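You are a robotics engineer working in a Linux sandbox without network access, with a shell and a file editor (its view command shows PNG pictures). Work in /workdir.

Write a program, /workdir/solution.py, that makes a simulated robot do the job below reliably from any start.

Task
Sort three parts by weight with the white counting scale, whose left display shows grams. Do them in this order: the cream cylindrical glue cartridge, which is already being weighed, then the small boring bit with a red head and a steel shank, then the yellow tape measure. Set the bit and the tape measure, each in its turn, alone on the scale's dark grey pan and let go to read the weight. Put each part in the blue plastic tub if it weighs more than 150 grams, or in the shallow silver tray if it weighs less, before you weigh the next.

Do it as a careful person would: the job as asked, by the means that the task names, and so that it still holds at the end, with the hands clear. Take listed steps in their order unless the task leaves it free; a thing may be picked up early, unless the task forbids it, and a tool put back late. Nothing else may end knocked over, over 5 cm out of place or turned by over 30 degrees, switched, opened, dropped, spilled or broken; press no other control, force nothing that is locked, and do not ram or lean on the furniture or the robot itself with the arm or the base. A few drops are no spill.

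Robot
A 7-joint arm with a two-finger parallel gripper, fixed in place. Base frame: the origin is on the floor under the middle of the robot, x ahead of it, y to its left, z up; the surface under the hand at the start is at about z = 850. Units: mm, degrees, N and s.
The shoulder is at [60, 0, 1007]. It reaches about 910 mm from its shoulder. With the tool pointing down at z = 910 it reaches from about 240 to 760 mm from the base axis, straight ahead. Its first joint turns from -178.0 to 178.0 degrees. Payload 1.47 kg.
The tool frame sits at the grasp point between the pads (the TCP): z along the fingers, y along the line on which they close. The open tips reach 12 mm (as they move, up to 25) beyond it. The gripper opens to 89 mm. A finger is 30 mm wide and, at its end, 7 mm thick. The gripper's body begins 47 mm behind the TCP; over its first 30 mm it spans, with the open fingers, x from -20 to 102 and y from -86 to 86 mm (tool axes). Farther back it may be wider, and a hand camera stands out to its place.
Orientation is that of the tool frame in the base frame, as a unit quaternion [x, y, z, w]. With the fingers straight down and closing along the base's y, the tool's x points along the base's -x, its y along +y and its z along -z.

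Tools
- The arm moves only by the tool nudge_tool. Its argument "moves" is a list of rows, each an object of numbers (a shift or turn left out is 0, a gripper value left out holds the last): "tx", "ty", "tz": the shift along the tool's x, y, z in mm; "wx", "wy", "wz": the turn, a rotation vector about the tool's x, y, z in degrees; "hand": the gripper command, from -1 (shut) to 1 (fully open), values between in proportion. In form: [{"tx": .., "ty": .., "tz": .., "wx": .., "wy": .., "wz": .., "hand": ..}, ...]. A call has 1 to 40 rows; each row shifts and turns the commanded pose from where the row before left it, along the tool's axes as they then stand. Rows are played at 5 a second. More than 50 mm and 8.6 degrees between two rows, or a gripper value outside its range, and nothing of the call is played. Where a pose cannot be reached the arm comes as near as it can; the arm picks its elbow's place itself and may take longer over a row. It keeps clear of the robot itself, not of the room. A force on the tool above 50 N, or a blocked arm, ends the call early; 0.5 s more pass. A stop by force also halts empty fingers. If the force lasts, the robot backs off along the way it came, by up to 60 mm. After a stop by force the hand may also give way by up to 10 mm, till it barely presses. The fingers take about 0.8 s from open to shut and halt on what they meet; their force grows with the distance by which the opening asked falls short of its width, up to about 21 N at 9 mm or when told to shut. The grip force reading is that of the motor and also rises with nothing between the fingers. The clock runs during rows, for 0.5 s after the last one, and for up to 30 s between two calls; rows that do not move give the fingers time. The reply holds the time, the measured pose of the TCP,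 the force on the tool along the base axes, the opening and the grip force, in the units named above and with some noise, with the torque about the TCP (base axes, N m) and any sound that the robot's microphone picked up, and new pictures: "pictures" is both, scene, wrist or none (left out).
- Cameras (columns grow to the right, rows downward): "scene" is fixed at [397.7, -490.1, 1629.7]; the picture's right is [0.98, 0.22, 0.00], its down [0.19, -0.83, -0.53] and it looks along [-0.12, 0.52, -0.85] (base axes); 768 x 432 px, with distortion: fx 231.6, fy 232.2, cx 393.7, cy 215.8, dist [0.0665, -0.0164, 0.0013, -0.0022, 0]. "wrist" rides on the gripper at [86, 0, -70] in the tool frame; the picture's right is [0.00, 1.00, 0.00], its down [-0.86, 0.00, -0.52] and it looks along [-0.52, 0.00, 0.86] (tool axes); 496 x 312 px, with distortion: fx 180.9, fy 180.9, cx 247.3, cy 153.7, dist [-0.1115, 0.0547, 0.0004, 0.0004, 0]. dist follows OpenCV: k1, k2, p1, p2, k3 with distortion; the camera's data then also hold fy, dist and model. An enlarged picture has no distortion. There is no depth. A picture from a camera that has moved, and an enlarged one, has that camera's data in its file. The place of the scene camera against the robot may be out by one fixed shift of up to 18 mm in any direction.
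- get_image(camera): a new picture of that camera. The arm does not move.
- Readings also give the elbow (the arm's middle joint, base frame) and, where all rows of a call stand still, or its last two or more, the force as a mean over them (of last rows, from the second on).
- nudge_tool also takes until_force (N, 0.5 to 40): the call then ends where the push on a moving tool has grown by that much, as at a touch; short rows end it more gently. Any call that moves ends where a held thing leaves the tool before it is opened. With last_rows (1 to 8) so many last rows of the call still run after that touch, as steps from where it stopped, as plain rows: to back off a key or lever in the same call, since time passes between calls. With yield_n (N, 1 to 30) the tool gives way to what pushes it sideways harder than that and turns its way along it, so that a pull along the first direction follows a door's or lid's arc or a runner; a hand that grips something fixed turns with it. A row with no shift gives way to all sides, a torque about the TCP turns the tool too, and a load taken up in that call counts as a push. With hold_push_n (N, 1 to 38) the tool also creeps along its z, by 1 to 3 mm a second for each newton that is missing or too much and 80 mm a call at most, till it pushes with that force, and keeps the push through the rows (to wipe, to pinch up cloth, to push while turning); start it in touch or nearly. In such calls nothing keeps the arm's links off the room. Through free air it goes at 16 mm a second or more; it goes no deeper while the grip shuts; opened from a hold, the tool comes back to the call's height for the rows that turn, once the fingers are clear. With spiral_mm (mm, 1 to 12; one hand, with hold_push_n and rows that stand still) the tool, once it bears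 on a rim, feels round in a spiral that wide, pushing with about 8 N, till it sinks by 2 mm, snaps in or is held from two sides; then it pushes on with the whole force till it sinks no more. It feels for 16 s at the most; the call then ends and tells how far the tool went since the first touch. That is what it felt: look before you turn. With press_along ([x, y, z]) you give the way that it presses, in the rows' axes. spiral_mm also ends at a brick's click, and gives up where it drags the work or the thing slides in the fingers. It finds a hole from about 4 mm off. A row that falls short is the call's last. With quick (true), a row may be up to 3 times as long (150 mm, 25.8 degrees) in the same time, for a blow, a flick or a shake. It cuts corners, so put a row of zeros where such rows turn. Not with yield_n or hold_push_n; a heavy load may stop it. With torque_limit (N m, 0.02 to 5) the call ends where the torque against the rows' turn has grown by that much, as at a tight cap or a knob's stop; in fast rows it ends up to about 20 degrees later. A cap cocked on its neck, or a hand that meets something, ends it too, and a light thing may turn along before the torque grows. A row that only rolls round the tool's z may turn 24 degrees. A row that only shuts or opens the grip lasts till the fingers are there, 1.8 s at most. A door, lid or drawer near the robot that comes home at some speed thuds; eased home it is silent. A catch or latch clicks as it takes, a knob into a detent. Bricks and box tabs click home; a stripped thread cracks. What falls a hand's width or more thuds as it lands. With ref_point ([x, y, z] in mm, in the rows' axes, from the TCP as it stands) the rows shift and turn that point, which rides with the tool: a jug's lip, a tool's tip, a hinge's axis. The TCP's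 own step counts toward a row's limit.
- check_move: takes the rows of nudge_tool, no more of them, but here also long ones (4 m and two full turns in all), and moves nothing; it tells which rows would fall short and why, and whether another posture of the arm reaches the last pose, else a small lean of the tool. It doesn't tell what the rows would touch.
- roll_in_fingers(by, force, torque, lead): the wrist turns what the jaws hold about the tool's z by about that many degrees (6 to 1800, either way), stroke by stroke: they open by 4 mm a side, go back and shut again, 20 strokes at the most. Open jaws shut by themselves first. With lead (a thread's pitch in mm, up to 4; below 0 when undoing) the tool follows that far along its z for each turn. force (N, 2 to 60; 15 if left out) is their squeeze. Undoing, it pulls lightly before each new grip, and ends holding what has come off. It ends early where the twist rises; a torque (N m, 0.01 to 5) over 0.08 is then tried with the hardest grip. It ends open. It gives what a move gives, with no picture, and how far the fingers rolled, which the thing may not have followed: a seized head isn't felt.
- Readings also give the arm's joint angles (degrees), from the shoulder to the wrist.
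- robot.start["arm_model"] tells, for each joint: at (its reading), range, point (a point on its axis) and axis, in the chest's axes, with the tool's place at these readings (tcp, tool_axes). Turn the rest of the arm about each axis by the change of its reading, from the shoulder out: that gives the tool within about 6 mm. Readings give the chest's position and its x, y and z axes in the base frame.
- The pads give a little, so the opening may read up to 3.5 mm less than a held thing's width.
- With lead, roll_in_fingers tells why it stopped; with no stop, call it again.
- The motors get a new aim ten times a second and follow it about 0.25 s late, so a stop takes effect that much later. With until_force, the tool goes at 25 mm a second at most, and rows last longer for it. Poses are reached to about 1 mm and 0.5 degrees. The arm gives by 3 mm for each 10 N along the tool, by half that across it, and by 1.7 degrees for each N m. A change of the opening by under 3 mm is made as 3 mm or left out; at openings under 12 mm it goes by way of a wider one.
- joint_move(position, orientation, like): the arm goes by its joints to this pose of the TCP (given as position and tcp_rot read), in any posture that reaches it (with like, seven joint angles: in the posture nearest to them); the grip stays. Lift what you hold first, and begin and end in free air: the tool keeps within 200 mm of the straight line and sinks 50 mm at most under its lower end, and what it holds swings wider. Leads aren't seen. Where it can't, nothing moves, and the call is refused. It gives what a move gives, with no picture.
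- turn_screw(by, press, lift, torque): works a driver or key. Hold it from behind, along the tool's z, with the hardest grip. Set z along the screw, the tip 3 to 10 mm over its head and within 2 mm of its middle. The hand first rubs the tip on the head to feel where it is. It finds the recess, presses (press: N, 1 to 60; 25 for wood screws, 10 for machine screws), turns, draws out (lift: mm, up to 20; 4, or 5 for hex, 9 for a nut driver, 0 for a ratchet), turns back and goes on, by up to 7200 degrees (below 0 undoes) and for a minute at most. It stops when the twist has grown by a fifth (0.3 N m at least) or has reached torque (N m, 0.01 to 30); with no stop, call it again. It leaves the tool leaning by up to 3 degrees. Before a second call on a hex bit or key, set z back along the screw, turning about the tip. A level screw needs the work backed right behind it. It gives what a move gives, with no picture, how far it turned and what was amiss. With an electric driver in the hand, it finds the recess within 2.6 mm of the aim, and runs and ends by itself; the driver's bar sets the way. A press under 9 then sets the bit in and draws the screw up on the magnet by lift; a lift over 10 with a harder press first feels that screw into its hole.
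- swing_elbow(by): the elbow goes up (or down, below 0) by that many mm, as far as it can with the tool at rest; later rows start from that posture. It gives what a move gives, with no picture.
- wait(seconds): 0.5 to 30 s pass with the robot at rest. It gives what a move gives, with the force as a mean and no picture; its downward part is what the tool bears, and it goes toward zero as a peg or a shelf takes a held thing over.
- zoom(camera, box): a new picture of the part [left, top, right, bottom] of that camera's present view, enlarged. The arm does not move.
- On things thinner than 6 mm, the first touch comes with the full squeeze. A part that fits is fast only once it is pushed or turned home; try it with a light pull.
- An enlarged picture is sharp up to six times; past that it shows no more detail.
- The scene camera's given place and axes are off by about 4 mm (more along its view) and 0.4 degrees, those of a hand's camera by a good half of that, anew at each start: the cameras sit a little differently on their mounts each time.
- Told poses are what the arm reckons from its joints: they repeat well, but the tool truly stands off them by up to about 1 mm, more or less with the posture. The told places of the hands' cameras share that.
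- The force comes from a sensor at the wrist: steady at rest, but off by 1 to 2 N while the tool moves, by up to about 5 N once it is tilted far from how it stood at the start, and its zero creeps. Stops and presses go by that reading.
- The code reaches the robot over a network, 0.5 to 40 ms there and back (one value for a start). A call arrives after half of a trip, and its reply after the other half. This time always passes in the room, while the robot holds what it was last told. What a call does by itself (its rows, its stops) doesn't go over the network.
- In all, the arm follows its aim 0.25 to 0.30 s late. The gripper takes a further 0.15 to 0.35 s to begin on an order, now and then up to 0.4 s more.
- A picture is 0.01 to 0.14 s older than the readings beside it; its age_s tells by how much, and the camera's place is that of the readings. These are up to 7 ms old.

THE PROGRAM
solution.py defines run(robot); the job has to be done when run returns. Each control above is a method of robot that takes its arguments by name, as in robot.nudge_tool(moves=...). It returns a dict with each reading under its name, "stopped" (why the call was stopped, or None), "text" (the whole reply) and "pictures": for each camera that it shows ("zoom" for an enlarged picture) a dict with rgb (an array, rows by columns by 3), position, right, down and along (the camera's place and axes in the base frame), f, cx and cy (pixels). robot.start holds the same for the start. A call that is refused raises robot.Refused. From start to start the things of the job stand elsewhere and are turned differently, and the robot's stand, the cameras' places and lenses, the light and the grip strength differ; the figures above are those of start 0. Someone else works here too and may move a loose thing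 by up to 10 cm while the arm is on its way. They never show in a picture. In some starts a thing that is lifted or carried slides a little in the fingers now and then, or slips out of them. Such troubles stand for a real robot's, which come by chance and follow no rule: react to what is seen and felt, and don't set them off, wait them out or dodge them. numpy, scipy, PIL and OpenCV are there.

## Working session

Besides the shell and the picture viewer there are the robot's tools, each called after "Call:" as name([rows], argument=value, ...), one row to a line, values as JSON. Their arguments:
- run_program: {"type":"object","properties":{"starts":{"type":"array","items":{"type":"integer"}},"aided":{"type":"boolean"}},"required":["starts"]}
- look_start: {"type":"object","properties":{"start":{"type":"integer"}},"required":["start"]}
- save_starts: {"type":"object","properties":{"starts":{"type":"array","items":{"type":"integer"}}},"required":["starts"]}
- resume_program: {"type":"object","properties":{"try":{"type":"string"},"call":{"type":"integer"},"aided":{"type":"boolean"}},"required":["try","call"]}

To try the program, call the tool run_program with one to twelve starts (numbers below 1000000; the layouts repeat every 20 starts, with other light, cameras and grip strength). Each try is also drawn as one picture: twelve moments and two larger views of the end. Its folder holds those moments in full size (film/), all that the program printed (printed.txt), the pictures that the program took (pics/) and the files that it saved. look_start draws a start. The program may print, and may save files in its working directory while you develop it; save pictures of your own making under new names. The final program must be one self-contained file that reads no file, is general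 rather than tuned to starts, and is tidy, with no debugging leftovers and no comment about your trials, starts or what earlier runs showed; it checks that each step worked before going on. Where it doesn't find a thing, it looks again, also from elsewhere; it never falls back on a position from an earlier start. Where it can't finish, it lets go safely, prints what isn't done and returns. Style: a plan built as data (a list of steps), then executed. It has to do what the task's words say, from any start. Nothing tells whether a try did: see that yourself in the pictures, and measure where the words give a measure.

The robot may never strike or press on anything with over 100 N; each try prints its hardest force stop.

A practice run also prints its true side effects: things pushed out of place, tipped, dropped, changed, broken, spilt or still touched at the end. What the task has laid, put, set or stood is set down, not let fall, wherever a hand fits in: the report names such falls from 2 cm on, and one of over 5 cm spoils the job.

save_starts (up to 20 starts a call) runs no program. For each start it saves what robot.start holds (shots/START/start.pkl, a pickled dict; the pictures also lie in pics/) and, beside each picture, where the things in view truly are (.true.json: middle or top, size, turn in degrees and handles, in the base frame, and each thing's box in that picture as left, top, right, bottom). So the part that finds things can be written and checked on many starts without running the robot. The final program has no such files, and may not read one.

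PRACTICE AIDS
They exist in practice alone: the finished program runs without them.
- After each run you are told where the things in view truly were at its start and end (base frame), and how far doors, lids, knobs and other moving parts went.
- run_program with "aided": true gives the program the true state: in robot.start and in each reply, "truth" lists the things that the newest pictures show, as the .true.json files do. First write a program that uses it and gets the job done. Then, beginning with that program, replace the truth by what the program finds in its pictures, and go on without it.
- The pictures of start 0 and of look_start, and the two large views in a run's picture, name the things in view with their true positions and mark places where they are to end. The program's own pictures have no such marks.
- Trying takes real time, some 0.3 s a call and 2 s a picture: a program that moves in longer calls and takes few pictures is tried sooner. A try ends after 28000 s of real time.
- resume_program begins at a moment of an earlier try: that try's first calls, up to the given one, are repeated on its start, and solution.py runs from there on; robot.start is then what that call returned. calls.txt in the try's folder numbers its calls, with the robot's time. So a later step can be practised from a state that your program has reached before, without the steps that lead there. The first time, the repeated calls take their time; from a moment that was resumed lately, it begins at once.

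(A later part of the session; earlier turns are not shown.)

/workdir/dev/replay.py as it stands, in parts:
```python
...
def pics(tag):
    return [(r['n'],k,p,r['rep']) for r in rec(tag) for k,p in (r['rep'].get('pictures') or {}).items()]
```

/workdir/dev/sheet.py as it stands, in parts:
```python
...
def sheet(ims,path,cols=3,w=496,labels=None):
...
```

```bash
cd /workdir; sed -n 420,850p dev/main.py
```

```text
        if len(gap) < 12:
            return pose, 0.0, 0.0
        if slack is None:
            return pose, np.exp(-0.5 * (gap / (tolerance * np.maximum(grain, 1.8))) ** 2).mean(), max(shown)
        weight = np.maximum(1 - (gap / np.maximum(slack, 3 * grain)) ** 2, 0) ** 2
        normal = slope.T @ (slope * weight[:, None]) + 0.3 * np.eye(slope.shape[1])
        normal[-1, -1] *= 2
        change = -np.linalg.solve(normal, slope.T @ (weight * gap))
        pose, bleed = pose + change[:-1] @ steps, np.clip(bleed + change[-1], -1.0, 1.7)


# ----------------------------------------------------------------- display

GLYPH_ROWS = """
............ ............ ............ ............ ............ ............ ............ ............ ............ ............
.....+++.... ............ ....++++.... ....++++.... .......++... ............ .....+++.... ............ .....+++.... ....+++.....
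...######+.. ...+####.... ..+######+.. ..+######+.. .....+####.. .#########+. ...######+.. +##########. ..+#######.. ..+######...
..+#######+. ..+#####.... .+########+. .+########+. .....#####.. .#########+. ..########+. +##########. ..#########. .+########..
..###++####. .#######.... .####++####. .####++####. ....+#####.. .###++++++.. .+###++####. .+#########. .####..+###+ .####++###+.
.+###...###. .##++###.... +###...+###. +###....###. ....######.. .###........ .###+...##+. .......+###. .###+...###+ +###...+###.
.###+...###+ .#..+###.... .+++...+###. ..+.....###. ...#######.. .###........ .###........ .......###.. .###+...###+ +###....###.
.###+...+##+ ....+###.... .......+###. .......+###. ..+##++###.. .###.+#++... +###..++.... ......+##+.. .+###...###+ +###....###.
.###+...+##+ ....+###.... ......+###+. .....+####+. ..###.+###.. +#########.. +########+.. ......###... ..####+####. +###...+###.
.###+...+### ....+###.... ......####.. ....#####+.. .+##..+###.. +#########+. +#########+. .....###+... ...#######.. +###+..####+
.###+...+### ....+###.... ....+####... ....######.. .###..+###.. +###+++####. +####++####. .....###.... ..########+. .##########.
.###+...+### ....+###.... ...+####.... .....++####. ###...+###.. .++....+###+ +###+..+###+ ....###+.... .+###..+###+ ..#########.
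.###+...+##+ ....+###.... ..+####..... ........###+ ###+++####++ ........###+ +###....###+ ....###+.... .###+...#### ...+##+.###.
.###+...###+ ....+###.... ..####...... .+++....#### ############ ........###+ +###....###+ ...+###..... .###....+### ........###.
.+###...###. ....+###.... .####....... +###....###+ ############ +##+....###. .###+...###+ ...####..... .###+...+### .+++...+###.
..###+.+###. ....####.... +####++++++. +####..+###+ ......####.. +###+..####. .####..####. ...###+..... .####...#### .###+.+###+.
..########+. .##########. ###########+ .##########. ......+###.. .#########+. .+########+. ...###+..... .+#########. .#########..
...######+.. +##########. ###########. ..########.. ......+###.. ..#######+.. ..+######+.. ...###+..... ..########+. ..#######...
....+##+.... .+++++#+#++. +++++++++++. ...++##++... .......++... ...++##+.... ....+##+.... ...+++...... ....+###+... ...+###+....
............ ............ ............ ............ ............ ............ ............ ............ ............ ............
"""
INK = {".": 0.0, "+": 0.5, "#": 1.0}
GLYPHS = [np.array([[INK[c] for c in row.split()[digit]] for row in GLYPH_ROWS.split("\n")[1:-1]], np.float32)
          for digit in range(10)]
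DIGIT_PITCH = 19.2
PIXELS_PER_MM = 3


def window_ink(camera, scale_pose):
    """The grams window seen square on, as a map of its lit strokes, or None."""
    corners = to_base(GRAMS_WINDOW, scale_pose)
    across, down = corners[1] - corners[0], corners[3] - corners[0]
    size = (np.linalg.norm([across, down], axis=1) * PIXELS_PER_MM).round().astype(int)
    u, v = np.meshgrid(np.arange(-50, size[0] + 50) / size[0], np.arange(-50, size[1] + 50) / size[1])
    face = sample(camera.rgb, camera.project(corners[0] + u[..., None] * across + v[..., None] * down))
    red, green = face[..., 0].astype(float), face[..., 1].astype(float)
    glass = ((green < 0.45 * np.percentile(green, 70)) | (red > 1.45 * green + 10)).astype(np.uint8)
    glass = cv2.morphologyEx(glass, cv2.MORPH_CLOSE, np.ones((5, 5)))
    cv2.drawContours(glass, cv2.findContours(glass, cv2.RETR_EXTERNAL, cv2.CHAIN_APPROX_NONE)[0], -1, 1, -1)
    glass = cv2.morphologyEx(glass, cv2.MORPH_OPEN, np.ones((25, 25)))
    contours = cv2.findContours(glass, cv2.RETR_EXTERNAL, cv2.CHAIN_APPROX_NONE)[0]
    edge = max(contours, key=cv2.contourArea, default=None)
    if edge is None or not 0.75 < cv2.contourArea(edge) / size.prod() < 1.3:
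        return None
    edge = edge[:, 0].astype(np.float32)
    square = np.float32([(0, 0), (1, 0), (1, 1), (0, 1)])
    found = np.array([edge[np.argmax(edge @ (corner - 0.5))] for corner in square])
    warp = cv2.getPerspectiveTransform(found, square * size.astype(np.float32))
    window = cv2.warpPerspective(face[..., 0], warp, tuple(size)).astype(np.float32)
    window = np.pad(window[3:-3, 4:-4], ((3, 3), (4, 4)))
    return np.clip(window / max(np.percentile(window, 97), 60) * 2.5 - 1, 0, 1)


def read_number(ink):
    """The centred number in a window, or None unless its digits explain all of the ink."""
    best, best_match = None, 0.85
    height, width = ink.shape
    padded = np.pad(ink, 8)
    for count, zoom in ((1, 1.0), (2, 1.0), (3, 1.0), (4, 0.95)):
        size = round(DIGIT_PITCH * PIXELS_PER_MM * zoom), round(height * zoom)
        glyphs = [cv2.resize(glyph, size) for glyph in GLYPHS]
        drawn, text = np.zeros_like(padded), ""
        for place in range(count):
            left, top = round(width / 2 + (place - count / 2) * size[0]) + 3, (height - size[1]) // 2 + 3
            cell = padded[top:top + size[1] + 10, left:left + size[0] + 10]
            scores = [cv2.minMaxLoc(cv2.matchTemplate(cell, glyph, cv2.TM_CCOEFF_NORMED)) for glyph in glyphs]
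            digit = int(np.argmax([score[1] for score in scores]))
            x, y = np.add(scores[digit][3], (left, top))
            drawn[y:y + size[1], x:x + size[0]] += glyphs[digit]
            text += str(digit) if scores[digit][1] > 0.78 else "?"
        match = (drawn * padded).sum() / (np.linalg.norm(drawn) * np.linalg.norm(padded) + 1e-6)
        if text.isdigit() and match > best_match:
            best, best_match = int(text), match
    return best


# ------------------------------------------------------------------- bench

class Bench:
    """What is known of the bench: its extent, the things on it, and how high they stand."""

    CELL = 4.0
    CORNER = np.array([-900.0, -1100.0])
    LEVELS = BENCH_Z + np.arange(0, 217, 12)
    LAYER = 6.0

    def __init__(self):
        x, y = np.meshgrid(np.arange(self.CORNER[0], 1150, self.CELL), np.arange(self.CORNER[1], 1100, self.CELL))
        self.ground = np.stack([x, y, np.full(x.shape, BENCH_Z)], -1)
        self.nearby = np.hypot(x - SHOULDER[0], y - SHOULDER[1]) < 1050
        self.top = np.zeros(x.shape, bool)
        self.ceiling = np.full(x.shape, self.LEVELS[-1], np.float32)
        self.stations = {}
        self.parts = {}

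    def cells(self, points):
        index = ((points[..., :2] - self.CORNER) / self.CELL).round().astype(int)
        return np.clip(index[..., 1], 0, self.top.shape[0] - 1), np.clip(index[..., 0], 0, self.top.shape[1] - 1)

    def footprint(self, corners, grow=0):
        mask = np.zeros(self.top.shape, np.uint8)
        rows, columns = self.cells(corners)
        cv2.fillConvexPoly(mask, cv2.convexHull(np.stack([columns, rows], 1).astype(np.int32)), 1)
        return cv2.dilate(mask, disc(grow)) > 0

    def evidence(self, views, colour, height):
        """For each cell, whether the views show a colour at that height (+1) or not (-1)."""
        votes, voters = np.zeros(self.top.shape, np.float32), np.zeros(self.top.shape, np.float32)
        for view in views:
            pixels = view.project(self.ground + UP * height)
            seen = view.sees(pixels)
            votes += seen * (2.0 * sample(view.colours[colour].view(np.uint8), pixels, cv2.INTER_NEAREST) - 1)
            voters += seen
        return votes / np.maximum(voters, 1) * self.nearby

    def find_top(self, views):
        wood = np.any([self.evidence([view], "wood", 0) > 0 for view in views], axis=0)
        wood = cv2.morphologyEx(wood.astype(np.uint8), cv2.MORPH_OPEN, disc(4))
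        count, labels, stats, _ = cv2.connectedComponentsWithStats(wood)
        if count < 2:
            raise GiveUp("the bench is not in view")
        areas = stats[1:, cv2.CC_STAT_AREA]
        self.top = self.footprint(self.ground[np.isin(labels, 1 + np.flatnonzero(areas > 0.2 * areas.max()))])

    def find_station(self, name, views):
        """Search the views for a station; keep its pose if its outline fits."""
        station = STATIONS[name]
        votes = self.evidence(views, station.colour, station.height) * self.top
        for other, pose in self.stations.items():
            if other == "scale" != name:
                votes[self.footprint(to_base(STATIONS[other].body, pose))] = -1
        distances = [signed_distance(view.colours[station.colour]) for view in views]
        targets = [(view, d, station.body, station.height - 5) for view, d in zip(views, distances)]
        flips = (0,)
        if name == "scale":
            targets += [(view, signed_distance(view.colours["blue"]), TARE_BUTTON, 0) for view in views]
            flips = (0, 180)
        fits = [fit(guess + (0, 0, 0, flip), targets, 2) for guess in self.rectangles(votes, station.size) for flip in flips]
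        pose, match, shown = max(fits, key=lambda result: result[1], default=(None, 0, 0))
        if match < 0.5 or shown < 0.5:
            return False
        self.stations[name] = pose
        return True

    def rectangles(self, votes, size):
        """Poses of the few rectangles of this size that stand out most in the votes."""
        cell = 2 * self.CELL
        votes = cv2.blur(votes, (3, 3))[::2, ::2]
        span = np.arange(-int(0.85 * size[0] / cell), int(0.85 * size[0] / cell) + 1) * cell
        offsets = np.stack(np.meshgrid(span, span), -1)
        yaws, scores = range(0, 180, 5), []
        for yaw in yaws:
            beyond = (abs(offsets @ frame(yaw)[:2, :2].T) - np.divide(size, 2)).max(-1)
            inside, ring = beyond < 0, (beyond > 0) & (beyond < 24)
            scores.append(cv2.filter2D(votes, -1, np.float32(inside / inside.sum() - ring / ring.sum())))
        best_yaw, score = np.argmax(scores, 0), np.max(scores, 0)
        for _ in range(3):
            _, peak, _, (column, row) = cv2.minMaxLoc(score)
            if peak < 0.6:
                return
            yield np.append(self.ground[2 * row, 2 * column], yaws[best_yaw[row, column]])
            cv2.circle(score, (column, row), 8, 0, -1)

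    def calibrate(self, views):
        """Refine the stations together with the camera's mount; returns the mount's correction."""
        rims = []
        for index, (name, pose) in enumerate(self.stations.items()):
            station = STATIONS[name]
            for view in views:
                points = view.outline(to_base(station.body, pose))[0]
                points = points[view.sees(view.project(points)) & (points[:, 2] > BENCH_Z + station.height - 5)]
                rims.append((index, view, to_local(points, pose), signed_distance(view.colours[station.colour])))
        starts = np.array(list(self.stations.values()))

        def unpack(x):
            x, y, yaw, bleed = x[6:].reshape(4, -1)
            return starts + np.stack([x, y, 0 * x, yaw], 1), bleed

        def gaps(x):
            poses, bleed = unpack(x)
            for view in views:
                view.remount(x[:6])
            pixels = [view.project(to_base(rim, poses[index])) for index, view, rim, _ in rims]
            misses = [map_coordinates(distance, p.T[::-1], float, 1, "nearest") + bleed[index]
                      for p, (index, _, _, distance) in zip(pixels, rims)]
            return np.concatenate([np.tanh(np.concatenate(misses) / 2), x[:6] / MOUNT_PLAY, bleed])

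        best = least_squares(gaps, np.zeros(6 + 4 * len(starts)), loss="soft_l1", x_scale="jac", max_nfev=15).x
        self.stations = dict(zip(self.stations, unpack(best)[0]))
        for view in views:
            view.remount(best[:6])
        return best[:6]

    def station_under(self, point):
        for name, pose in self.stations.items():
            if np.all(abs(to_local(point, pose)[:2]) < np.divide(STATIONS[name].size, 2)):
                return name
        return None

    def level_under(self, point):
        name = self.station_under(point)
        return BENCH_Z + (STATIONS[name].floor_height if name else 0)

    def find_part(self, name, view):
        """The best fit of a part to the patches of its colour in a view, or None."""
        colour, scale = view.colours[PART_COLOURS[name]], self.stations["scale"]
        if PART_COLOURS[name] == "red" and to_local(view.origin, scale)[0] < DISPLAYS[0, 0]:
            colour = colour & ~view.cover(to_base(DISPLAYS, scale))
        if PART_COLOURS[name] == "cream":
            # In the shade cream looks like wood, but no wood shows in front of a station.
            covers = [view.cover(to_base(STATIONS[n].body * (0.93, 0.93, 1), p)) for n, p in self.stations.items()]
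            colour = colour | (view.colours["tan"] & np.any(covers, axis=0))
        sightings = [sighting for patch in self.patches(colour & view.open, view, STANCES[name][0])
                     for sighting in self.explain(patch, view, STANCES[name])]
        return max(sightings, key=lambda sighting: sighting.match, default=None)

    @staticmethod
    def patches(colour, view, stance):
        """Convex masks round the clusters of a colour, largest first."""
        width = np.ptp(stance.body[:, 1]) * view.focal[0] / max(view.origin[2] - BENCH_Z, 100)
        solid = cv2.morphologyEx(colour.astype(np.uint8), cv2.MORPH_OPEN, disc(int(width / 16)))
        count, labels, stats, _ = cv2.connectedComponentsWithStats(cv2.dilate(solid, disc(1 + int(width / 6))))
        for label in 1 + np.argsort(-stats[1:, cv2.CC_STAT_AREA])[:8]:
            points = cv2.findNonZero(solid * (labels == label))
            if len(points) >= 12:
                yield cv2.fillConvexPoly(np.zeros_like(solid), cv2.convexHull(points), 1)

    def explain(self, patch, view, stances):
        """Each stance and level in which a part would give this patch."""
        pixel = cv2.findNonZero(patch)[:, 0].mean(0)
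        distance = signed_distance(patch)
        for rank, stance in enumerate(stances):
            for level in (BENCH_Z, BENCH_Z + STATIONS["scale"].floor_height):
                spot = view.on_level(pixel, level + stance.body[:, 2].mean())
                if spot is None or not self.top[self.cells(spot)]:
                    continue
                start = np.array([*spot[:2], level, 0.0])
                area = view.cover(to_base(stance.body, start)).sum()
                if not 0.3 * area < patch.sum() < 2.5 * area:
                    continue
                if abs(self.level_under(spot) - level) < 10:
                    start[2] = self.level_under(spot)
                fits = [fit(start + (0, 0, 0, yaw), [(view, distance, stance.body, -1)], 1, stance.yaw_period > 0)
                        for yaw in np.arange(0, max(stance.yaw_period, 1), 45)]
                pose, match, shown = max(fits, key=lambda result: result[1])
                rim = to_base(prism(circle(12), 0, 0), pose)
                if match > 0.6 and shown > 0.6 and any(abs(self.level_under(p) - level) < 10 for p in rim):
                    yield Sighting(stance, pose, match * shown ** 0.25 - 0.06 * rank)

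    def carve(self, view):
        """Lower the height bound of every cell that this view sees over."""
        ends = np.where(cv2.erode(view.colours["wood"].view(np.uint8), disc(1)), BENCH_Z, np.inf).astype(np.float32)
        for name, pose in self.stations.items():
            station = STATIONS[name]
            lid = view.cover(to_base(station.body[station.body[:, 2] == station.height], pose))
            ends[lid & view.colours[station.colour]] = BENCH_Z + station.height
        ends[~view.open] = np.inf
        for level in self.LEVELS[self.LEVELS < view.origin[2] - 30]:
            rows, columns = np.nonzero(self.top & (self.ceiling > level))
            pixels = view.project(self.ground[rows, columns] + UP * (level - BENCH_Z)).round().astype(int)
            clear = ends[np.clip(pixels[:, 1], 0, ends.shape[0] - 1), np.clip(pixels[:, 0], 0, ends.shape[1] - 1)] <= level
            self.ceiling[rows[clear], columns[clear]] = level

    def heights(self, without=None):
        """The height map, with the known things drawn in from their shapes."""
        known = np.zeros(self.top.shape, bool)
        drawn = np.full(self.top.shape, BENCH_Z, np.float32)
        for name, pose in self.stations.items():
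            station = STATIONS[name]
            known |= self.footprint(to_base(station.body, pose), 4)
            drawn[self.footprint(to_base(station.body, pose))] = BENCH_Z + station.height
            drawn[self.footprint(to_base(prism(rectangle(*station.floor), 0, 0), pose))] = BENCH_Z + station.floor_height
        solids = [(None, to_base(body, self.stations["scale"])) for body in (TARE_BUTTON, DIAL)]
        solids += [(name, to_base(part.stance.bounds, part.pose)) for name, part in self.parts.items()]
        for name, corners in solids:
            known |= self.footprint(corners, 3)
            if name is None or name != without:
                covered = self.footprint(corners)
                drawn[covered] = np.maximum(drawn[covered], corners[:, 2].max())
        unknown = np.where(self.top & ~known & (self.ceiling > BENCH_Z + 12), self.ceiling, BENCH_Z).astype(np.float32)
        return np.maximum(drawn, cv2.morphologyEx(unknown, cv2.MORPH_OPEN, disc(2)))

    def clearance(self, level, without):
        """A function giving how far points are, sideways, from what stands above a level."""
        heights = self.heights(without)
        layers = np.array([signed_distance(heights > level + self.LAYER * max(k - 1, 1)) * self.CELL for k in range(36)])

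        def measure(points):
            layer = np.clip((points[..., 2] - level) // self.LAYER, 0, len(layers) - 1).astype(int)
            return layers[(layer, *self.cells(points))].min(-1)
        return measure

    def headroom(self):
        """A function giving how far points are above everything near them."""
        heights = cv2.dilate(self.heights(), disc(5))
        return lambda points: (points[..., 2] - heights[self.cells(points)]).min(-1)


# --------------------------------------------------------------------- arm

class Arm:
    """Moves of the arm and the gripper, with the latest readings."""

    def __init__(self, robot):
        self.robot = robot
        self.reading = robot.start

    @property
    def opening(self):
        return self.reading["grip_width"]

    @property
    def rotation(self):
        return Rotation.from_quat(self.reading["tcp_rot"])

    @property
    def pose(self):
        x, y, z = self.rotation.as_matrix().T
        return HandPose(np.array(self.reading["position"], float), np.degrees(np.arctan2(y[0], -y[1])),
                        np.degrees(np.arctan2(x[2], -z[2])))

    def rows(self, path):
        position, rotation, rows = self.pose.position, self.rotation, []
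        for pose in path:
            goal = Rotation.from_matrix(pose.axes.T)
            steps = [*rotation.inv().apply(pose.position - position), *(rotation.inv() * goal).as_rotvec(degrees=True)]
            rows.append(dict(zip(("tx", "ty", "tz", "wx", "wy", "wz"), map(float, steps))))
            position, rotation = pose.position, goal
        return rows

    def play(self, rows, **options):
        self.reading = self.robot.nudge_tool(moves=rows, **options)
        return self.reading["stopped"]

    def follow(self, path, gently=False):
        """Travel through closely spaced poses with a soft start and stop."""
        step, turn = (24, 5.0) if gently else (40, 7.5)
        effort = np.cumsum([0] + [max(np.linalg.norm(b.position - a.position) / step,
                                      np.hypot(wrap(b.yaw - a.yaw), b.pitch - a.pitch) / turn, 1e-6)
                                  for a, b in zip(path, path[1:])])
        count = int(effort[-1]) + 3
        speeds = np.minimum(np.minimum(np.arange(count), np.arange(count)[::-1]) + 1, 3) / 3
        marks = np.cumsum(speeds) / speeds.sum() * effort[-1]
        table = np.array([(*pose.position, pose.yaw, pose.pitch) for pose in path])
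        table[:, 3] = np.unwrap(table[:, 3], period=360)
        stops = [HandPose(row[:3], row[3], row[4]) for row in np.array([np.interp(marks, effort, c) for c in table.T]).T]
        for first in range(0, count, 38):
            stopped = self.play(self.rows(stops[first:first + 38]) + [{"tx": 0.0}] * 2)
            if stopped:
                raise Setback(stopped)
        if np.linalg.norm(self.reading["wrist_force"]) > 12:
            raise Setback("the hand touches something")
        if np.linalg.norm(self.pose.position - path[-1].position) > 12:
            raise Setback("the arm fell short")

    def go(self, goal, gently=False):
        self.follow([self.pose, goal], gently)

    def feel(self, goal, force, step):
        """Creep straight to a pose; returns why it stopped early, or None."""
        start = self.pose.position
        count = int(np.clip(np.linalg.norm(goal.position - start) / step + 1, 1, 40))
        path = [replace(goal, position=p) for p in np.linspace(start, goal.position, count + 1)[1:]]
        return self.play(self.rows(path), until_force=force)

    def unwind(self, goal):
        """Reach a pose with the elbow up and the wrist in the middle of its range."""
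        self.reading = self.robot.joint_move(
            position=goal.position.tolist(), orientation=Rotation.from_matrix(goal.axes.T).as_quat().tolist(),
            like=[float(azimuth(goal.position)), -20, 0, 100, 0, 130, float(-goal.twist)])

    def set_opening(self, opening):
        self.play([{"hand": float(np.clip(2 * opening / FULL_OPENING - 1, -1, 1))}])

    def rest(self, seconds=0.5):
        """Stand still; returns the upward force on the tool."""
        self.reading = self.robot.wait(seconds=seconds)
        return self.reading["mean force"][2]


# --------------------------------------------------------------------- job

class Job:
    """The steps of the plan and the skills that they share."""

    def __init__(self, robot):
        self.robot = robot
        self.arm = Arm(robot)
        self.bench = Bench()
        self.wood = {}
        self.mount = np.zeros(6)
        self.grams = {}
        self.load = None
        self.survey_poses = []
        self.blocked = []

    # ---- steps

    def survey(self):
        """Find the bench, the scale and the two bins."""
        pictures = self.robot.start["pictures"]
        self.wood = {camera: wood_chroma(pictures[camera]["rgb"]) for camera in ("wrist", "scene")}
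        views = [self.view_of(pictures["wrist"])]
        self.bench.find_top(views + [View(pictures["scene"], self.wood["scene"])])
        spots = self.bench.ground[self.bench.top]
        spots = spots[np.linalg.norm(spots - SHOULDER, axis=1) < 850]
        angles = np.linspace(*np.percentile(azimuth(spots.T), (8, 92)), 5)
        self.survey_poses = [HandPose(polar(angle, 420, BENCH_Z + 340), angle, 40) for angle in angles]
        self.arm.unwind(self.survey_poses[0])
        for detour in (0, 70, -70):
            for pose in self.survey_poses:
                self.arm.go(replace(pose, position=pose.position + detour * heading(pose.yaw)))
                views.append(self.look())
            self.bench.find_top(views)
            missing = [name for name in STATIONS if not self.bench.find_station(name, views)]
            if not missing:
                break
```

```bash
cd /workdir; sed -n 850,1275p dev/main.py
```

```text
                break
        else:
            raise GiveUp("cannot find the " + " or the ".join(missing))
        self.mount = self.bench.calibrate(views)
        for view in views:
            self.bench.carve(view)
        self.note_parts(views)

    def weigh(self, name):
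        """Have the part lie free and wholly on the pan, and read its weight."""
        def attempt():
            if not self.on_pan(name):
                self.locate(name)
            if not self.on_pan(name):
                self.transfer(name, "scale")
                self.locate(name)
            if not self.on_pan(name):
                raise Setback("it is not on the pan")
            grams = self.read_scale()
            self.locate(name)
            if not self.on_pan(name) or grams == 0:
                raise Setback("it did not stay on the pan")
            self.grams[name] = grams
        self.persist(attempt)
        print(f"{name}: {self.grams[name]} g, for the {self.bin_for(name)}")

    def sort(self, name):
        """Put the part in the bin that its weight calls for, and see that it is there."""
        def attempt():
            self.locate(name)
            if not self.in_bin(name):
                self.transfer(name, self.bin_for(name))
            self.inspect(self.bin_for(name))
            self.locate(name)
            if not self.in_bin(name):
                raise Setback("it is not in its bin")
        self.persist(attempt)

    def confirm(self):
        """Look at every part once more, and put right any that has strayed."""
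        for name in reversed(self.grams):
            self.sort(name)

    def finish(self):
        """Set down whatever is still held and take the hand clear."""
        try:
            self.recover()
            if self.survey_poses:
                self.travel(min(self.survey_poses, key=lambda pose: abs(pose.yaw - azimuth(self.arm.pose.position))))
        except (Setback, self.robot.Refused) as trouble:
            print(f"could not take the hand clear: {trouble}")

    # ---- judging

    def bin_for(self, name):
        return "tub" if self.grams[name] > LIMIT_GRAMS else "tray"

    def on_pan(self, name):
        """Whether the pan bears all of the part: none of it may lean on the housing."""
        part = self.bench.parts.get(name)
        if part is None or self.bench.station_under(part.middle) != "scale":
            return False
        return to_local(part.middle, self.bench.stations["scale"])[0] - part.stance.radius > HOUSING_END + 7

    def in_bin(self, name):
        part = self.bench.parts.get(name)
        return part is not None and self.bench.station_under(part.middle) == self.bin_for(name)

    def persist(self, attempt):
        for _ in range(ATTEMPTS):
            try:
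                return attempt()
            except (Setback, self.robot.Refused) as trouble:
                print(f"trying again: {trouble}")
                try:
                    self.recover()
                except (Setback, self.robot.Refused) as further:
                    print(f"while backing off: {further}")
        raise GiveUp("too many failed attempts")

    def recover(self):
        """End up empty-handed, with open fingers, above the things on the bench."""
        if self.load and self.gripping():
            self.lower(self.arm.pose.at_height(BENCH_Z))
        self.arm.set_opening(self.arm.opening + RELEASE)
        self.load = None
        self.withdraw()
        self.arm.rest(1.5)

    def withdraw(self):
        """Rise straight up until there is room to open the fingers fully."""
        if "scale" in self.bench.stations:
            self.arm.go(self.raised(self.arm.pose, self.bench.headroom(), hand_points(FULL_OPENING)), gently=True)
        self.arm.set_opening(FULL_OPENING)

    # ---- looking

    def view_of(self, picture):
        bodies = finger_blocks(self.arm.opening) + ([self.load.body] if self.load else [])
        return View(picture, self.wood["wrist"], [self.arm.pose.carry(body) for body in bodies]).remount(self.mount)

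    def look(self):
        view = self.view_of(self.robot.get_image(camera="wrist")["pictures"]["wrist"])
        if len(self.bench.stations) == len(STATIONS):
            self.bench.carve(view)
        return view

    def note_parts(self, views, names=tuple(STANCES)):
        """Record where the views show the parts; returns whether all of them were seen."""
        found = 0
        for name in names:
            sightings = [s for s in (self.bench.find_part(name, view) for view in views) if s]
            if sightings:
                self.bench.parts[name] = max(sightings, key=lambda sighting: sighting.match)
                found += 1
        return found == len(names)

    def viewpoints(self, point, distance):
        """Hand poses that look at a point from above, from up to three sides."""
        headroom, points = self.bench.headroom(), self.moving_points()
        for twist in (0, 50, -50):
            for pitch in (25, 35, 45, 55, 65):
                pose = HandPose(point, azimuth(point) + twist, pitch)
                slant = np.radians(pitch - CAMERA_LEAN + 10)
                camera = point - distance * (np.sin(slant) * heading(pose.yaw) - np.cos(slant) * UP)
                pose = self.raised(replace(pose, position=camera - CAMERA_IN_TOOL @ pose.axes), headroom, points)
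                if pose.in_reach():
                    yield pose
                    break

    def look_round(self, point):
        """Look past a point from both sides, to learn how high its neighbours are."""
        for side in (-1, 1):
            for pose in self.viewpoints(point + 230 * heading(azimuth(point) + 100 * side), 280):
                self.travel(pose)
                self.look()
                break

    def inspect(self, name):
        """Find a bin afresh, first where it was last seen."""
        middle = self.bench.stations[name][:3] + UP * STATIONS[name].height
        for pose in [*self.viewpoints(middle, 330), *self.survey_poses]:
            self.travel(pose)
            if self.bench.find_station(name, [self.look()]):
                return
        raise Setback(f"the {name} is not to be seen")

    def locate(self, name):
        """Find a part from close by: where it was last seen, else anywhere on the bench."""
        for search in (False, True, True):
            if search and not self.search(name):
                continue
            for pose in self.viewpoints(self.bench.parts[name].middle, 210) if name in self.bench.parts else ():
                self.travel(pose)
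                view = self.look()
                if self.note_parts([view], [name]):
                    if view.pixel_size(self.bench.parts[name].middle) < 1.8:
                        return
                    break
        raise Setback(f"the {name} is not to be seen")

    def search(self, name):
        """Look over the bench and into the bins until a part shows."""
        self.bench.parts.pop(name, None)
        if self.note_parts([self.look()], [name]):
            return True
        scene = View(self.robot.get_image(camera="scene")["pictures"]["scene"], self.wood["scene"])
        if self.note_parts([scene], [name]):
            return True
        over_stations = [pose for station in self.bench.stations.values()
                         for pose in self.viewpoints(station[:3], 380)]
        for pose in self.survey_poses + over_stations:
            self.travel(pose)
            if self.note_parts([self.look()], [name]):
                return True
        return False

    def read_scale(self):
        """The grams on the left display, once two pictures in a row agree."""
        scale = self.bench.stations["scale"]
        window = to_base(GRAMS_WINDOW.mean(0), scale)
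        headroom, points = self.bench.headroom(), self.moving_points()
        side = 1 if self.arm.pose.twist >= 0 else -1
        for out, up, sign in ((115, 120, side), (115, 120, -side), (70, 150, side), (150, 100, -side), (70, 150, -side)):
            position = window + np.array([-out, -55 * sign, up]) @ frame(scale[3])
            pose = self.raised(HandPose(position, azimuth(position) + sign * (MAX_TWIST - 5), 0), headroom, points)
            if not pose.in_reach():
                continue
            self.travel(pose)
            camera, previous = self.look(), None
            pixels = camera.project(to_base(GRAMS_WINDOW, scale))
            box = np.clip([pixels.min(0) - 18, pixels.max(0) + 18], 0, camera.shape[::-1]).astype(int)
            for _ in range(4 if camera.sees(pixels).all() else 0):
                ink = window_ink(Camera(self.robot.zoom(camera="wrist", box=box.ravel().tolist())["pictures"]["zoom"]), scale)
                grams = None if ink is None else read_number(ink)
                if grams is not None and grams == previous:
                    return grams
                previous = grams
                self.arm.rest()
        raise Setback("the display cannot be read")

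    # ---- planning

    def moving_points(self):
        points = hand_points(self.arm.opening)
        return np.vstack([points, self.load.body]) if self.load else points

    @staticmethod
    def raised(pose, headroom, points, margin=25):
        """The pose, lifted as far as it takes to hover over what is below."""
        return pose.at_height(pose.position[2] + max(margin - headroom(pose.carry(points)), 0))

    def travel(self, goal):
        """Go to a pose in an arch that clears everything on the way."""
        start, headroom, points = self.arm.pose, self.bench.headroom(), self.moving_points()
        turn = wrap(azimuth(goal.position) - azimuth(start.position)) + goal.twist - start.twist
        shares = np.linspace(0, 1, 41)
        line = [HandPose(start.position + s * (goal.position - start.position), start.yaw + s * turn,
                         start.pitch + s * (goal.pitch - start.pitch)) for s in shares]
        needed = np.array([self.raised(pose, headroom, points).position[2] for pose in line])
        arch = np.minimum(np.maximum.accumulate(needed), np.maximum.accumulate(needed[::-1])[::-1])
        path = [start]
        for pose, z in zip(line, arch):
            pose = pose.at_height(z)
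            while pose.stretch() > 644 and np.hypot(*(pose.position - SHOULDER)[:2]) > 300:
                pose = replace(pose, position=pose.position - 3 * heading(azimuth(pose.position)))
            path.append(pose)
        self.arm.follow(path + [goal], gently=self.load is not None)

    @staticmethod
    def grip_pose(part, yaw, pitch, height):
        """The hand round a part, drawn back until its tips clear the surface."""
        pose, lean = HandPose(part.pose[:3] + UP * height, yaw, pitch), np.radians(pitch)
        spare = height - tip_reach(part.stance.grip_width) * np.cos(lean) - 15 * np.sin(lean) - 3.5
        return replace(pose, position=pose.position + pose.axes[2] * min(spare, 0) / np.cos(lean))

    @staticmethod
    def opening_for(part):
        return min(part.stance.grip_width + 28, FULL_OPENING)

    def pose_cost(self, pose, gap):
        cramp = 0.03 * max(25 - gap, 0) ** 2 + 6 * max(5 - gap, 0)
        return cramp + 0.02 * abs(pose.twist) + 25 * sum(map(pose.resembles, self.blocked))

    def grips(self, name):
        """For each pitch and grip height, the best grip on a part as (cost, pose, hover)."""
        part = self.bench.parts[name]
        clearance, headroom = self.bench.clearance(part.pose[2], name), self.bench.headroom()
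        points, open_hand = hand_points(self.opening_for(part)), hand_points(FULL_OPENING)
        yaws = [part.pose[3] + h for h in part.stance.headings] or azimuth(part.pose) + np.arange(-130, 131, 10)
        best = {}
        for pitch, height, yaw in product(PITCHES, part.stance.grip_heights, yaws):
            pose = self.grip_pose(part, yaw, pitch, height)
            hover = self.raised(pose.at_height(part.pose[2] + part.stance.height + 45), headroom, open_hand)
            if not (pose.in_reach() and hover.in_reach()):
                continue
            askew = abs((yaw - part.pose[3] + 45) % 90 - 45) if part.stance.headings else 0
            cost = (self.pose_cost(pose, clearance(pose.carry(points))) + 0.08 * askew + 0.12 * pitch
                    + 0.3 * (height - part.stance.grip_heights[0]))
            if cost < best.get((pitch, height), [np.inf])[0]:
                best[pitch, height] = cost, pose, hover
        return best

    def placement(self, name, part, target, pitch, height):
        """The best way to set a gripped part down at a station as (cost, pose, hover), or None."""
        station, station_pose = STATIONS[target], self.bench.stations[target]
        clearance, headroom = self.bench.clearance(BENCH_Z + station.floor_height, name), self.bench.headroom()
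        hand, body = hand_points(part.stance.grip_width + RELEASE), prism(circle(part.stance.radius), 0, 10)
        margin = min(part.stance.radius, 40) + (35 if target == "scale" else 8)
        x0, x1, y0, y1 = station.floor
        spots = [(x, y) for x in range(-100, 101, 10) for y in range(-60, 61, 20)
                 if x0 + margin <= x <= x1 - margin and y0 + margin <= y <= y1 - margin]
        centres = to_base([(*spot, station.floor_height) for spot in spots], station_pose)
        strays = np.linalg.norm(np.array(spots)[:, None] - station.best_spots, axis=2).min(1)
        own_gaps = clearance(centres[:, None] + body)
        options = []
        for twist in range(-90, 91, 15):
            grip = self.grip_pose(replace(part, pose=np.zeros(4)), azimuth(station_pose) + twist, pitch, height)
            gaps = np.minimum(own_gaps + 8, clearance(centres[:, None] + grip.carry(hand)))
            for centre, gap, stray in zip(centres, gaps, strays):
                pose = replace(grip, position=grip.position + centre)
                options.append((self.pose_cost(pose, gap) + 0.1 * stray, pose, centre))
        for cost, pose, centre in sorted(options, key=lambda option: option[0]):
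            if pose.in_reach():
                points = np.vstack([hand, (centre + body - pose.position) @ pose.axes.T])
                over_rim = pose.at_height(pose.position[2] + station.height - station.floor_height + 30)
                hover = self.raised(over_rim, headroom, points)
                if hover.in_reach():
                    return cost, pose, hover
        return None

    def best_grip(self, name, target):
        """The grip that best suits both the part's place and the target, as (cost, height, pose, hover)."""
        best, best_total = None, np.inf
        for (pitch, height), (cost, pose, hover) in sorted(self.grips(name).items(), key=lambda item: item[1][0]):
            landing = cost < best_total and self.placement(name, self.bench.parts[name], target, pitch, height)
            if landing and cost + landing[0] < best_total:
                best, best_total = (cost, height, pose, hover), cost + landing[0]
        if best is None:
            raise Setback(f"the {name} is out of reach")
        return best

    # ---- handling

    def transfer(self, name, target):
        """Move a located part to a station, keeping it upright."""
        if self.best_grip(name, target)[0] > TIGHT:
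            self.look_round(self.bench.parts[name].middle)
        self.pick(name, target)
        self.place(name, target)

    def pick(self, name, target):
        """Hover over a part, see that it is still there, grip it and lift it."""
        for _ in range(4):
            part = self.bench.parts[name]
            _, height, grip, hover = self.best_grip(name, target)
            self.travel(hover)
            if not self.note_parts([self.look()], [name]):
                self.locate(name)
            elif self.bench.parts[name].agrees(part):
                break
        else:
            raise Setback(f"the {name} does not stay put")
        part = max(part, self.bench.parts[name], key=lambda sighting: sighting.match)
        grip = self.grip_pose(part, grip.yaw, grip.pitch, height)
        self.arm.set_opening(self.opening_for(part))
        self.arm.go(grip.at_height(hover.position[2]), gently=True)
        self.blocked.append(grip)
        if self.arm.feel(grip, 5, 5) and self.arm.pose.position[2] > grip.position[2] + 4:
            raise Setback("the fingers met something on the way down")
        self.arm.set_opening(0)
        if abs(self.arm.opening - part.stance.grip_width) > 6:
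            raise Setback(f"the fingers closed to {self.arm.opening} mm")
        self.blocked.clear()
        body = to_base(prism(circle(part.stance.radius), 0, part.stance.height), part.pose)
        self.load = Load(part, height, self.arm.opening, (body - grip.position) @ grip.axes.T)
        self.carry(lambda: self.arm.go(grip.at_height(hover.position[2]), gently=True), name)

    def gripping(self):
        return abs(self.arm.opening - self.load.width) < 7

    def carry(self, move, name):
        """Make a move with the load; if that is lost, note where it will have fallen."""
        self.bench.parts.pop(name, None)
        try:
            move()
        finally:
            if not self.gripping():
                below = self.arm.pose.position
                self.bench.parts[name] = replace(self.load.part, pose=np.array([*below[:2], self.bench.level_under(below), 0]))
                self.load = None
        if self.load is None:
            raise Setback(f"the {name} slipped out")

    def place(self, name, target):
        """Carry the load to a station, make sure that this still stands there, and set it down."""
        part, height = self.load.part, self.load.grip_height
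        pitch = min(PITCHES, key=lambda p: abs(p - self.arm.pose.pitch))
        shortfalls = [0.0]
        for _ in range(ATTEMPTS):
            landing = self.placement(name, part, target, pitch, height)
            if landing is None:
                raise Setback(f"the {target} is out of reach")
            _, pose, hover = landing
            self.carry(lambda: self.travel(hover), name)
            if target != "scale" and not self.still_there(target):
                self.carry(lambda: self.refind(target, pitch), name)
                continue
            self.carry(lambda: self.lower(pose), name)
            # An early touch is an obstacle, unless it recurs elsewhere: then the part has slid down.
            shortfall = self.arm.pose.position[2] - pose.position[2]
            if shortfall < 10 or (shortfall < 35 and abs(shortfall - shortfalls[-1]) < 4):
                break
            shortfalls.append(shortfall)
            self.blocked.append(pose)
            self.carry(lambda: self.arm.go(hover, gently=True), name)
        else:
            raise Setback(f"the {name} cannot be set down")
        self.arm.set_opening(self.load.width + RELEASE)
        self.load = None
        self.blocked.clear()
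        offset = self.grip_pose(replace(part, pose=np.zeros(4)), pose.yaw, pitch, height).position
        self.bench.parts[name] = replace(part, pose=np.append(pose.position - offset, 0))
        self.withdraw()

    def still_there(self, name):
        """Whether the bin's rim shows where it is believed to be."""
        view, station, before = self.look(), STATIONS[name], self.bench.stations[name]
        target = (view, signed_distance(view.colours[station.colour]), station.body, station.height - 5)
        pose, match, shown = fit(before, [target], 2)
        rim = to_base(station.body, pose) - to_base(station.body, before)
        return match > 0.45 and shown > 0.2 and np.linalg.norm(rim, axis=1).max() < 12

    def refind(self, name, pitch):
        """Find a bin again from higher up, without tilting the load."""
        middle = self.bench.stations[name]
        views = []
        for radius, twist in ((40, 0), (60, 60), (60, -60)):
            pose = HandPose(middle[:3] + UP * 250 - radius * heading(azimuth(middle)), azimuth(middle) + twist, pitch)
            while not pose.in_reach() and pose.stretch() > 400:
                pose = replace(pose, position=pose.position - 10 * heading(azimuth(middle)))
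            self.travel(pose)
            views.append(self.look())
            if self.bench.find_station(name, views):
                return

    def lower(self, rest):
        """Sink with the load until a surface bears it, which should be at the given pose."""
        touched = np.inf
        while self.arm.feel(rest.at_height(rest.position[2] - 12), 2.5, 3) and self.gripping():
            height = self.arm.pose.position[2]
            if height < rest.position[2] + 3 or height > touched - 1.5:
                return
            touched = height


def run(robot):
    job = Job(robot)
    for index, (action, part) in enumerate(PLAN):
        try:
            getattr(job, action)(*([part] if part else []))
        except (GiveUp, Setback, robot.Refused) as trouble:
            print(f"stopped: {trouble}")
            print("not done: " + ", ".join(f"{a} {p or ''}".strip() for a, p in PLAN[index:]))
            break
    job.finish()
```

```bash
cd /workdir/dev; cat wrap.py mk.sh lg.sh summ.py replay.py sheet.py data.py
```

```text
# ---- dev wrapper
import pickle as _pk, time as _tm, traceback as _tb
_run0 = run
_LOG = open("log.txt", "w"); _REC = []
def _log(*a):
    print(*a, file=_LOG, flush=True)
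def _f(v):
    return np.array2string(np.asarray(v, float), precision=1, suppress_small=True, max_line_width=200)
class _Robot:
    def __init__(s, r):
        s._r = r; s.start = r.start; s.Refused = r.Refused; s.n = 0; s._keep("start", {}, r.start)
    def _keep(s, name, kw, rep):
        _REC.append(dict(n=s.n, name=name, kw=kw, rep=rep))
    def __getattr__(s, name):
        fn = getattr(s._r, name)
        def call(**kw):
            s.n += 1
            try: rep = fn(**kw)
            except Exception as e:
                _log(f"   #{s.n} {name} RAISED {e}"); raise
            s._keep(name, kw, rep)
            if "position" in rep and name not in ("get_image", "zoom"):
                _log(f"   #{s.n} {name} rows={len(kw.get('moves', []))} uf={kw.get('until_force')} t={rep.get('time')} p={_f(rep['position'])} w={rep.get('grip_width')} F={_f(rep.get('mean force', rep.get('wrist_force')))} j={np.round(rep.get('joint angles', [0])).astype(int).tolist()} {rep.get('stopped') or ''} {rep.get('sound') or ''}")
            else: _log(f"   #{s.n} {name}")
            return rep
        return call
def _trace(cls, name, show=lambda self, a, r: ""):
    f0 = getattr(cls, name)
    def f(self, *a, **k):
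        _log(f"> {name} " + " ".join(str(x) for x in a if isinstance(x, (str, int))))
        r = f0(self, *a, **k)
        m = show(self, a, r)
        if m: _log(f"< {name} {m}")
        return r
    setattr(cls, name, f)
def _parts(self, a, r):
    return str(r) + " " + "; ".join(f"{n[:4]} s{STANCES[n].index(p.stance)} {_f(p.pose)} m{p.match:.2f}" for n, p in self.bench.parts.items() if len(a) < 2 or n in a[1])
for _n in ("weigh", "sort", "confirm", "finish", "recover", "locate", "search", "inspect", "pick", "place", "refind", "lower", "look_round"):
    _trace(Job, _n)
_trace(Job, "note_parts", _parts)
_trace(Job, "read_scale", lambda s, a, r: str(r))
_trace(Job, "still_there", lambda s, a, r: str(r))
_trace(Job, "survey", lambda s, a, r: f"mount {_f(s.mount)} " + " ".join(f"{n} {_f(p)}" for n, p in s.bench.stations.items()))
_trace(Job, "best_grip", lambda s, a, r: f"c{r[0]:.1f} h{r[1]} p{r[2].pitch} tw{r[2].twist:.0f} yaw{r[2].yaw:.0f} hover{r[3].position[2]:.0f}")
_trace(Job, "placement", lambda s, a, r: r and f"c{r[0]:.1f} p{r[1].pitch} tw{r[1].twist:.0f} {_f(r[1].position)} hover{r[2].position[2]:.0f}")
_print0 = print
def print(*a, **k):
    _print0(*a, **k)
    if "file" not in k: _log("PRINT", *a)
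def run(robot):
    r = _Robot(robot); t = _tm.process_time()
    try: _run0(r)
    except BaseException:
        _log(_tb.format_exc()); raise
    finally:
        _log("cpu", round(_tm.process_time() - t, 1)); _pk.dump(_REC, open("rec.pkl", "wb"))
#!/bin/sh
cd /workdir && cat dev/main.py dev/wrap.py > solution.py && python -c "import ast;ast.parse(open('solution.py').read())"
#!/bin/sh
# brief log of a run
grep -v '^> \(note_parts\|placement\|best_grip\|still_there\|read_scale\)\|get_image\|zoom' /workdir/runs/$1/log.txt | sed 's/ rows=[0-9]*//; s/ uf=None//; s/nudge_tool/n/; s/; the commanded.*//' | cut -c1-${2:-170}
import sys,glob,re,pickle,numpy as np
for tag in sys.argv[1:]:
  for d in sorted(glob.glob(f'/workdir/runs/{tag}*'),key=lambda d:(d.split('_start')[0],int(d.split('_start')[1]))):
    L=open(d+'/log.txt').read()
    g=[];last=None
    for m in re.finditer(r'^< best_grip (c\S+) (h\d+) (p\d+) (tw\S+)|^< placement (c\S+) (p\d+) (tw\S+)|^> (lower|look_round|search|refind)|^> (place) ',L,re.M):
        if m.group(1):lg='G'+' '.join(m.group(1,2,3,4))
        elif m.group(5):lp='P'+' '.join(m.group(5,7))
        elif m.group(9):g.append(lg)
        elif m.group(8)=='lower':g.append(lp+' |')
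        else:g.append(m.group(8).upper())
    F=max(np.linalg.norm([float(x) for x in f.split()]) for f in re.findall(r'F=\[(.*?)\]',L))
    ms=[float(x) for x in re.findall(r' m(\d\.\d\d)',L)]
    print(d.split('/')[-1],f'Fmax{F:.0f} minmatch{min(ms):.2f} nf{L.count("note_parts False")}',' '.join(g).replace('.0 ',' '))
import pickle,glob,numpy as np,main as M,cv2
from sheet import *
np.set_printoptions(precision=1,suppress=True,linewidth=200)
class Stop(BaseException):pass
def rec(tag):
    d=glob.glob(f'/workdir/runs/{tag}*')[0];return pickle.load(open(d+'/rec.pkl','rb'))
class Fake:
    class Refused(Exception):pass
    def __init__(s,R,upto):s.R=R;s.start=R[0]['rep'];s.i=0;s.upto=upto
    def __getattr__(s,name):
        def call(**kw):
            s.i+=1
            if s.i>=len(s.R) or s.R[s.i]['n']>s.upto:raise Stop
            assert s.R[s.i]['name']==name,(s.i,name,s.R[s.i]['name'])
            return s.R[s.i]['rep']
        return call
def job(tag,upto):
    J=M.Job(Fake(rec(tag),upto))
    try:
        for a,p in M.PLAN:getattr(J,a)(*([p] if p else []))
    except Stop:pass
    return J
def hmap(B,without=None):
    h=B.heights(without);im=cv2.applyColorMap(np.clip((h-850)*1.15,0,255).astype(np.uint8),cv2.COLORMAP_TURBO)[...,::-1].copy();im[~B.top]//=3
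    r,c=np.nonzero(B.top);return im[r.min():r.max(),c.min():c.max()].transpose(1,0,2)[::-1,::-1]
def pics(tag):
    return [(r['n'],k,p,r['rep']) for r in rec(tag) for k,p in (r['rep'].get('pictures') or {}).items()]
import numpy as np, cv2
from PIL import Image
def sheet(ims,path,cols=3,w=496,labels=None):
    ims=[cv2.resize(np.ascontiguousarray(i),(w,int(round(i.shape[0]*w/i.shape[1]))),interpolation=cv2.INTER_AREA) for i in ims]
    h=max(i.shape[0] for i in ims);rows=(len(ims)+cols-1)//cols
    W=np.zeros((h*rows,w*cols,3),np.uint8)
    for j,i in enumerate(ims):
        if i.ndim==2:i=np.dstack([i]*3)
        i=i.copy()
        if labels: cv2.putText(i,str(labels[j]),(3,13),0,0.45,(0,0,0),3);cv2.putText(i,str(labels[j]),(3,13),0,0.45,(255,255,255),1)
        W[(j//cols)*h:(j//cols)*h+i.shape[0],(j%cols)*w:(j%cols+1)*w]=i
    Image.fromarray(W).save(path)
import pickle,glob,json,numpy as np
def probes():
    out={}
    for f in sorted(glob.glob('/workdir/runs/00[56]_start*/saved.pkl')):
        S=pickle.load(open(f,'rb'))
        if len(S)>5: out[int(f.split('start')[1].split('/')[0])]=S
    return out
def shots():
    out={}
    for d in glob.glob('/workdir/shots/*'):
        s=pickle.load(open(d+'/start.pkl','rb'));T={}
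        for c in('scene','wrist'):
            for th in json.load(open(f'{d}/pics/000_{c}.true.json'))['things']:
                if th['name']!='scale pan' or 'top' in th: T.setdefault(th['name'],th)
        s['T']=T;out[int(d.split('/')[-1])]=s
    return dict(sorted(out.items()))
LAY={}
def layout(n):
    if not LAY:
        for i,s in shots().items():
            if i<20:
                T=s['T'];L={k:np.array(T[v]['centre']+[T[v]['yaw']]) for k,v in dict(cartridge='glue cartridge',bit='hinge boring bit',tape='tape measure',tub='picking tub',tray='drip tray').items()}
                if 'scale pan' in T:
                    a=T['scale pan']['yaw']+90;c=np.array(T['scale pan']['top'][:2])-40*np.array([np.cos(np.radians(a)),np.sin(np.radians(a))])
                else: a=0;c=T['counting scale']['centre'][:2]
                L['scale']=np.array([*c,850,a]);LAY[i]=L
    return LAY[n%20]
```

```bash
cd /workdir/dev; cat > t_a.py <<'E'
from replay import *
P=pics('011_start4')
sheet([p['rgb'] for n,k,p,r in P[:9]],'/tmp/a.png',3,496,[f'{n} {k}' for n,k,p,r in P[:9]])
E
python t_a.py; ./lg.sh 011_start4 | head -40; cat t_st.py
```

```text
> survey 
   #1 joint_move t=3.0 p=[ 306.3 -341.3 1189.1] w=88.9 F=[ 0.5  0.  -1.3] j=[5, -53, -34, 128, -49, 65, 36]  
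   #2 n t=4.6 p=[ 304.9 -340.  1190.7] w=88.9 F=[ 0.4 -0.1 -1.1] j=[5, -53, -34, 128, -49, 65, 36]  
   #4 n t=6.9 p=[ 429.7 -200.6 1190.6] w=88.9 F=[ 0.6  0.1 -0.9] j=[20, -48, -30, 129, -41, 59, 31]  
   #6 n t=9.3 p=[ 480.5  -17.8 1190.3] w=88.9 F=[ 0.5  0.1 -0.6] j=[36, -44, -25, 130, -32, 54, 24]  
   #8 n t=11.7 p=[ 444.   166.7 1190.6] w=88.9 F=[0.5 0.1 0.1] j=[53, -42, -20, 130, -25, 51, 18]  
   #10 n t=14.1 p=[ 333.4  317.6 1190.1] w=88.9 F=[0.3 0.1 0.3] j=[68, -40, -13, 131, -16, 49, 12]  
< note_parts True glue s0 [660.   63.1 936.    0. ] m0.94; bori s0 [457.2 224.7 850.    0. ] m0.97; tape s0 [ 382.9 -307.2  850.   121. ] m0.92
< survey mount [ 0.6  2.5 -1.4 -0.1 -0.2 -0.1] scale [647.6  52.3 850.    0. ] tub [ 670.5 -226.9  850.     0. ] tray [647.6 758.9 850.   90.5]
> weigh glue cartridge
   #12 n t=23.5 p=[ 333.3   81.2 1020.8] w=88.9 F=[ 0.1 -0.1 -0.3] j=[87, -64, -43, 138, -38, 96, -90]  
   #15 wait t=24.7 p=[ 333.4   81.2 1020.8] w=88.9 F=[ 0.1 -0.  -0.3] j=[87, -64, -43, 138, -38, 96, -90]  
< read_scale 197
> locate glue cartridge
   #17 n t=30.2 p=[ 597.3   55.9 1075.6] w=88.9 F=[ 0.4  0.1 -0.4] j=[76, -16, -64, 115, -22, 49, 15]  
< note_parts True glue s0 [658.9  63.6 936.    0. ] m0.98
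PRINT glue cartridge: 197 g, for the tub
> sort glue cartridge
> locate glue cartridge
   #19 n t=31.9 p=[ 596.4   56.9 1075.5] w=88.9 F=[ 0.1  0.2 -0.3] j=[76, -16, -63, 115, -22, 49, 16]  
< note_parts True glue s0 [658.8  63.3 936.    0. ] m0.98
< placement c1.7 p0 tw-13 [ 620.5 -227.   892. ] hover988
< placement c1.8 p10 tw-16 [ 720.5 -226.9  892. ] hover988
< best_grip c0.0 h38 p0 tw0 yaw6 hover1041
> pick glue cartridge tub
< placement c1.7 p0 tw-13 [ 620.5 -227.   892. ] hover988
< placement c1.8 p10 tw-16 [ 720.5 -226.9  892. ] hover988
< best_grip c0.0 h38 p0 tw0 yaw6 hover1041
   #21 n t=35.8 p=[ 658.4   63.7 1040.7] w=88.9 F=[0.2 0.1 0. ] j=[42, 38, -60, 68, 33, 90, -17]  
< note_parts True glue s0 [658.3  63.7 936.    0. ] m0.98
   #23 n t=36.7 p=[ 658.3   63.7 1040.9] w=88.9 F=[ 0.2 -0.2  0. ] j=[42, 38, -60, 68, 33, 90, -17]  
   #24 n t=38.2 p=[ 659.1   63.2 1040.6] w=88.9 F=[ 0.2  0.  -0.3] j=[42, 38, -60, 68, 32, 90, -17]  
   #25 n uf=5 t=41.5 p=[658.8  63.4 973.6] w=88.9 F=[ 0.1 -0.2 -0.1] j=[47, 40, -60, 79, 34, 80, -19]  
   #26 n t=43.6 p=[658.9  63.2 973.9] w=60.8 F=[-0.1 -0.  -0.2] j=[46, 40, -60, 79, 34, 80, -20]  
   #27 n t=45.5 p=[ 658.6   62.9 1040.9] w=60.8 F=[ 0.   0.2 -2.3] j=[41, 38, -59, 67, 32, 91, -16]  
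> place glue cartridge tub
< placement c1.7 p0 tw-13 [ 620.5 -227.   892. ] hover988
   #28 n t=49.8 p=[ 622.2 -226.7  987.1] w=60.8 F=[ 0.   0.1 -2.3] j=[20, 43, -66, 76, 39, 84, -8]  
< still_there True
> lower 
import time,numpy as np,main as M,cv2,sys
from data import *;from sheet import *
from scipy.spatial.transform import Rotation
np.set_printoptions(precision=1,suppress=True,linewidth=200)
def view(p,wood):
    R=Rotation.from_quat(p['rot']);return M.View(p,wood,[R.apply(b)+p['tcp'] for b in M.finger_blocks(p['width'])])
f0=M.fit;log=[]
def f1(*a):
    r=f0(*a);log.append(r);return r
M.fit=f1
for n,S in probes().items():
    L=layout(n);wood=M.wood_chroma(S['start_wrist']['rgb']);B=M.Bench()
    vs=[view(p,wood) for k,p in S.items() if 'scene' not in k and 'near' not in k]
    B.find_top(vs);out=[]
    for s in M.STATIONS:
        log.clear();ok=B.find_station(s,vs);per=360 if s=='scale' else 180
        good=[r for r in log if np.linalg.norm(r[0][:2]-L[s][:2])<15 and abs((r[0][3]-L[s][3]+per/2)%per-per/2)<5]
        bad=[r[1] for r in log if not any(r is g for g in good)]
        out.append(f"{s} {ok and np.r_[B.stations[s][:2]-L[s][:2],(B.stations[s][3]-L[s][3]+per/2)%per-per/2]} {max([g[1] for g in good],default=0):.2f}/{max(bad,default=0):.2f}")
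    print(n,*out)
```

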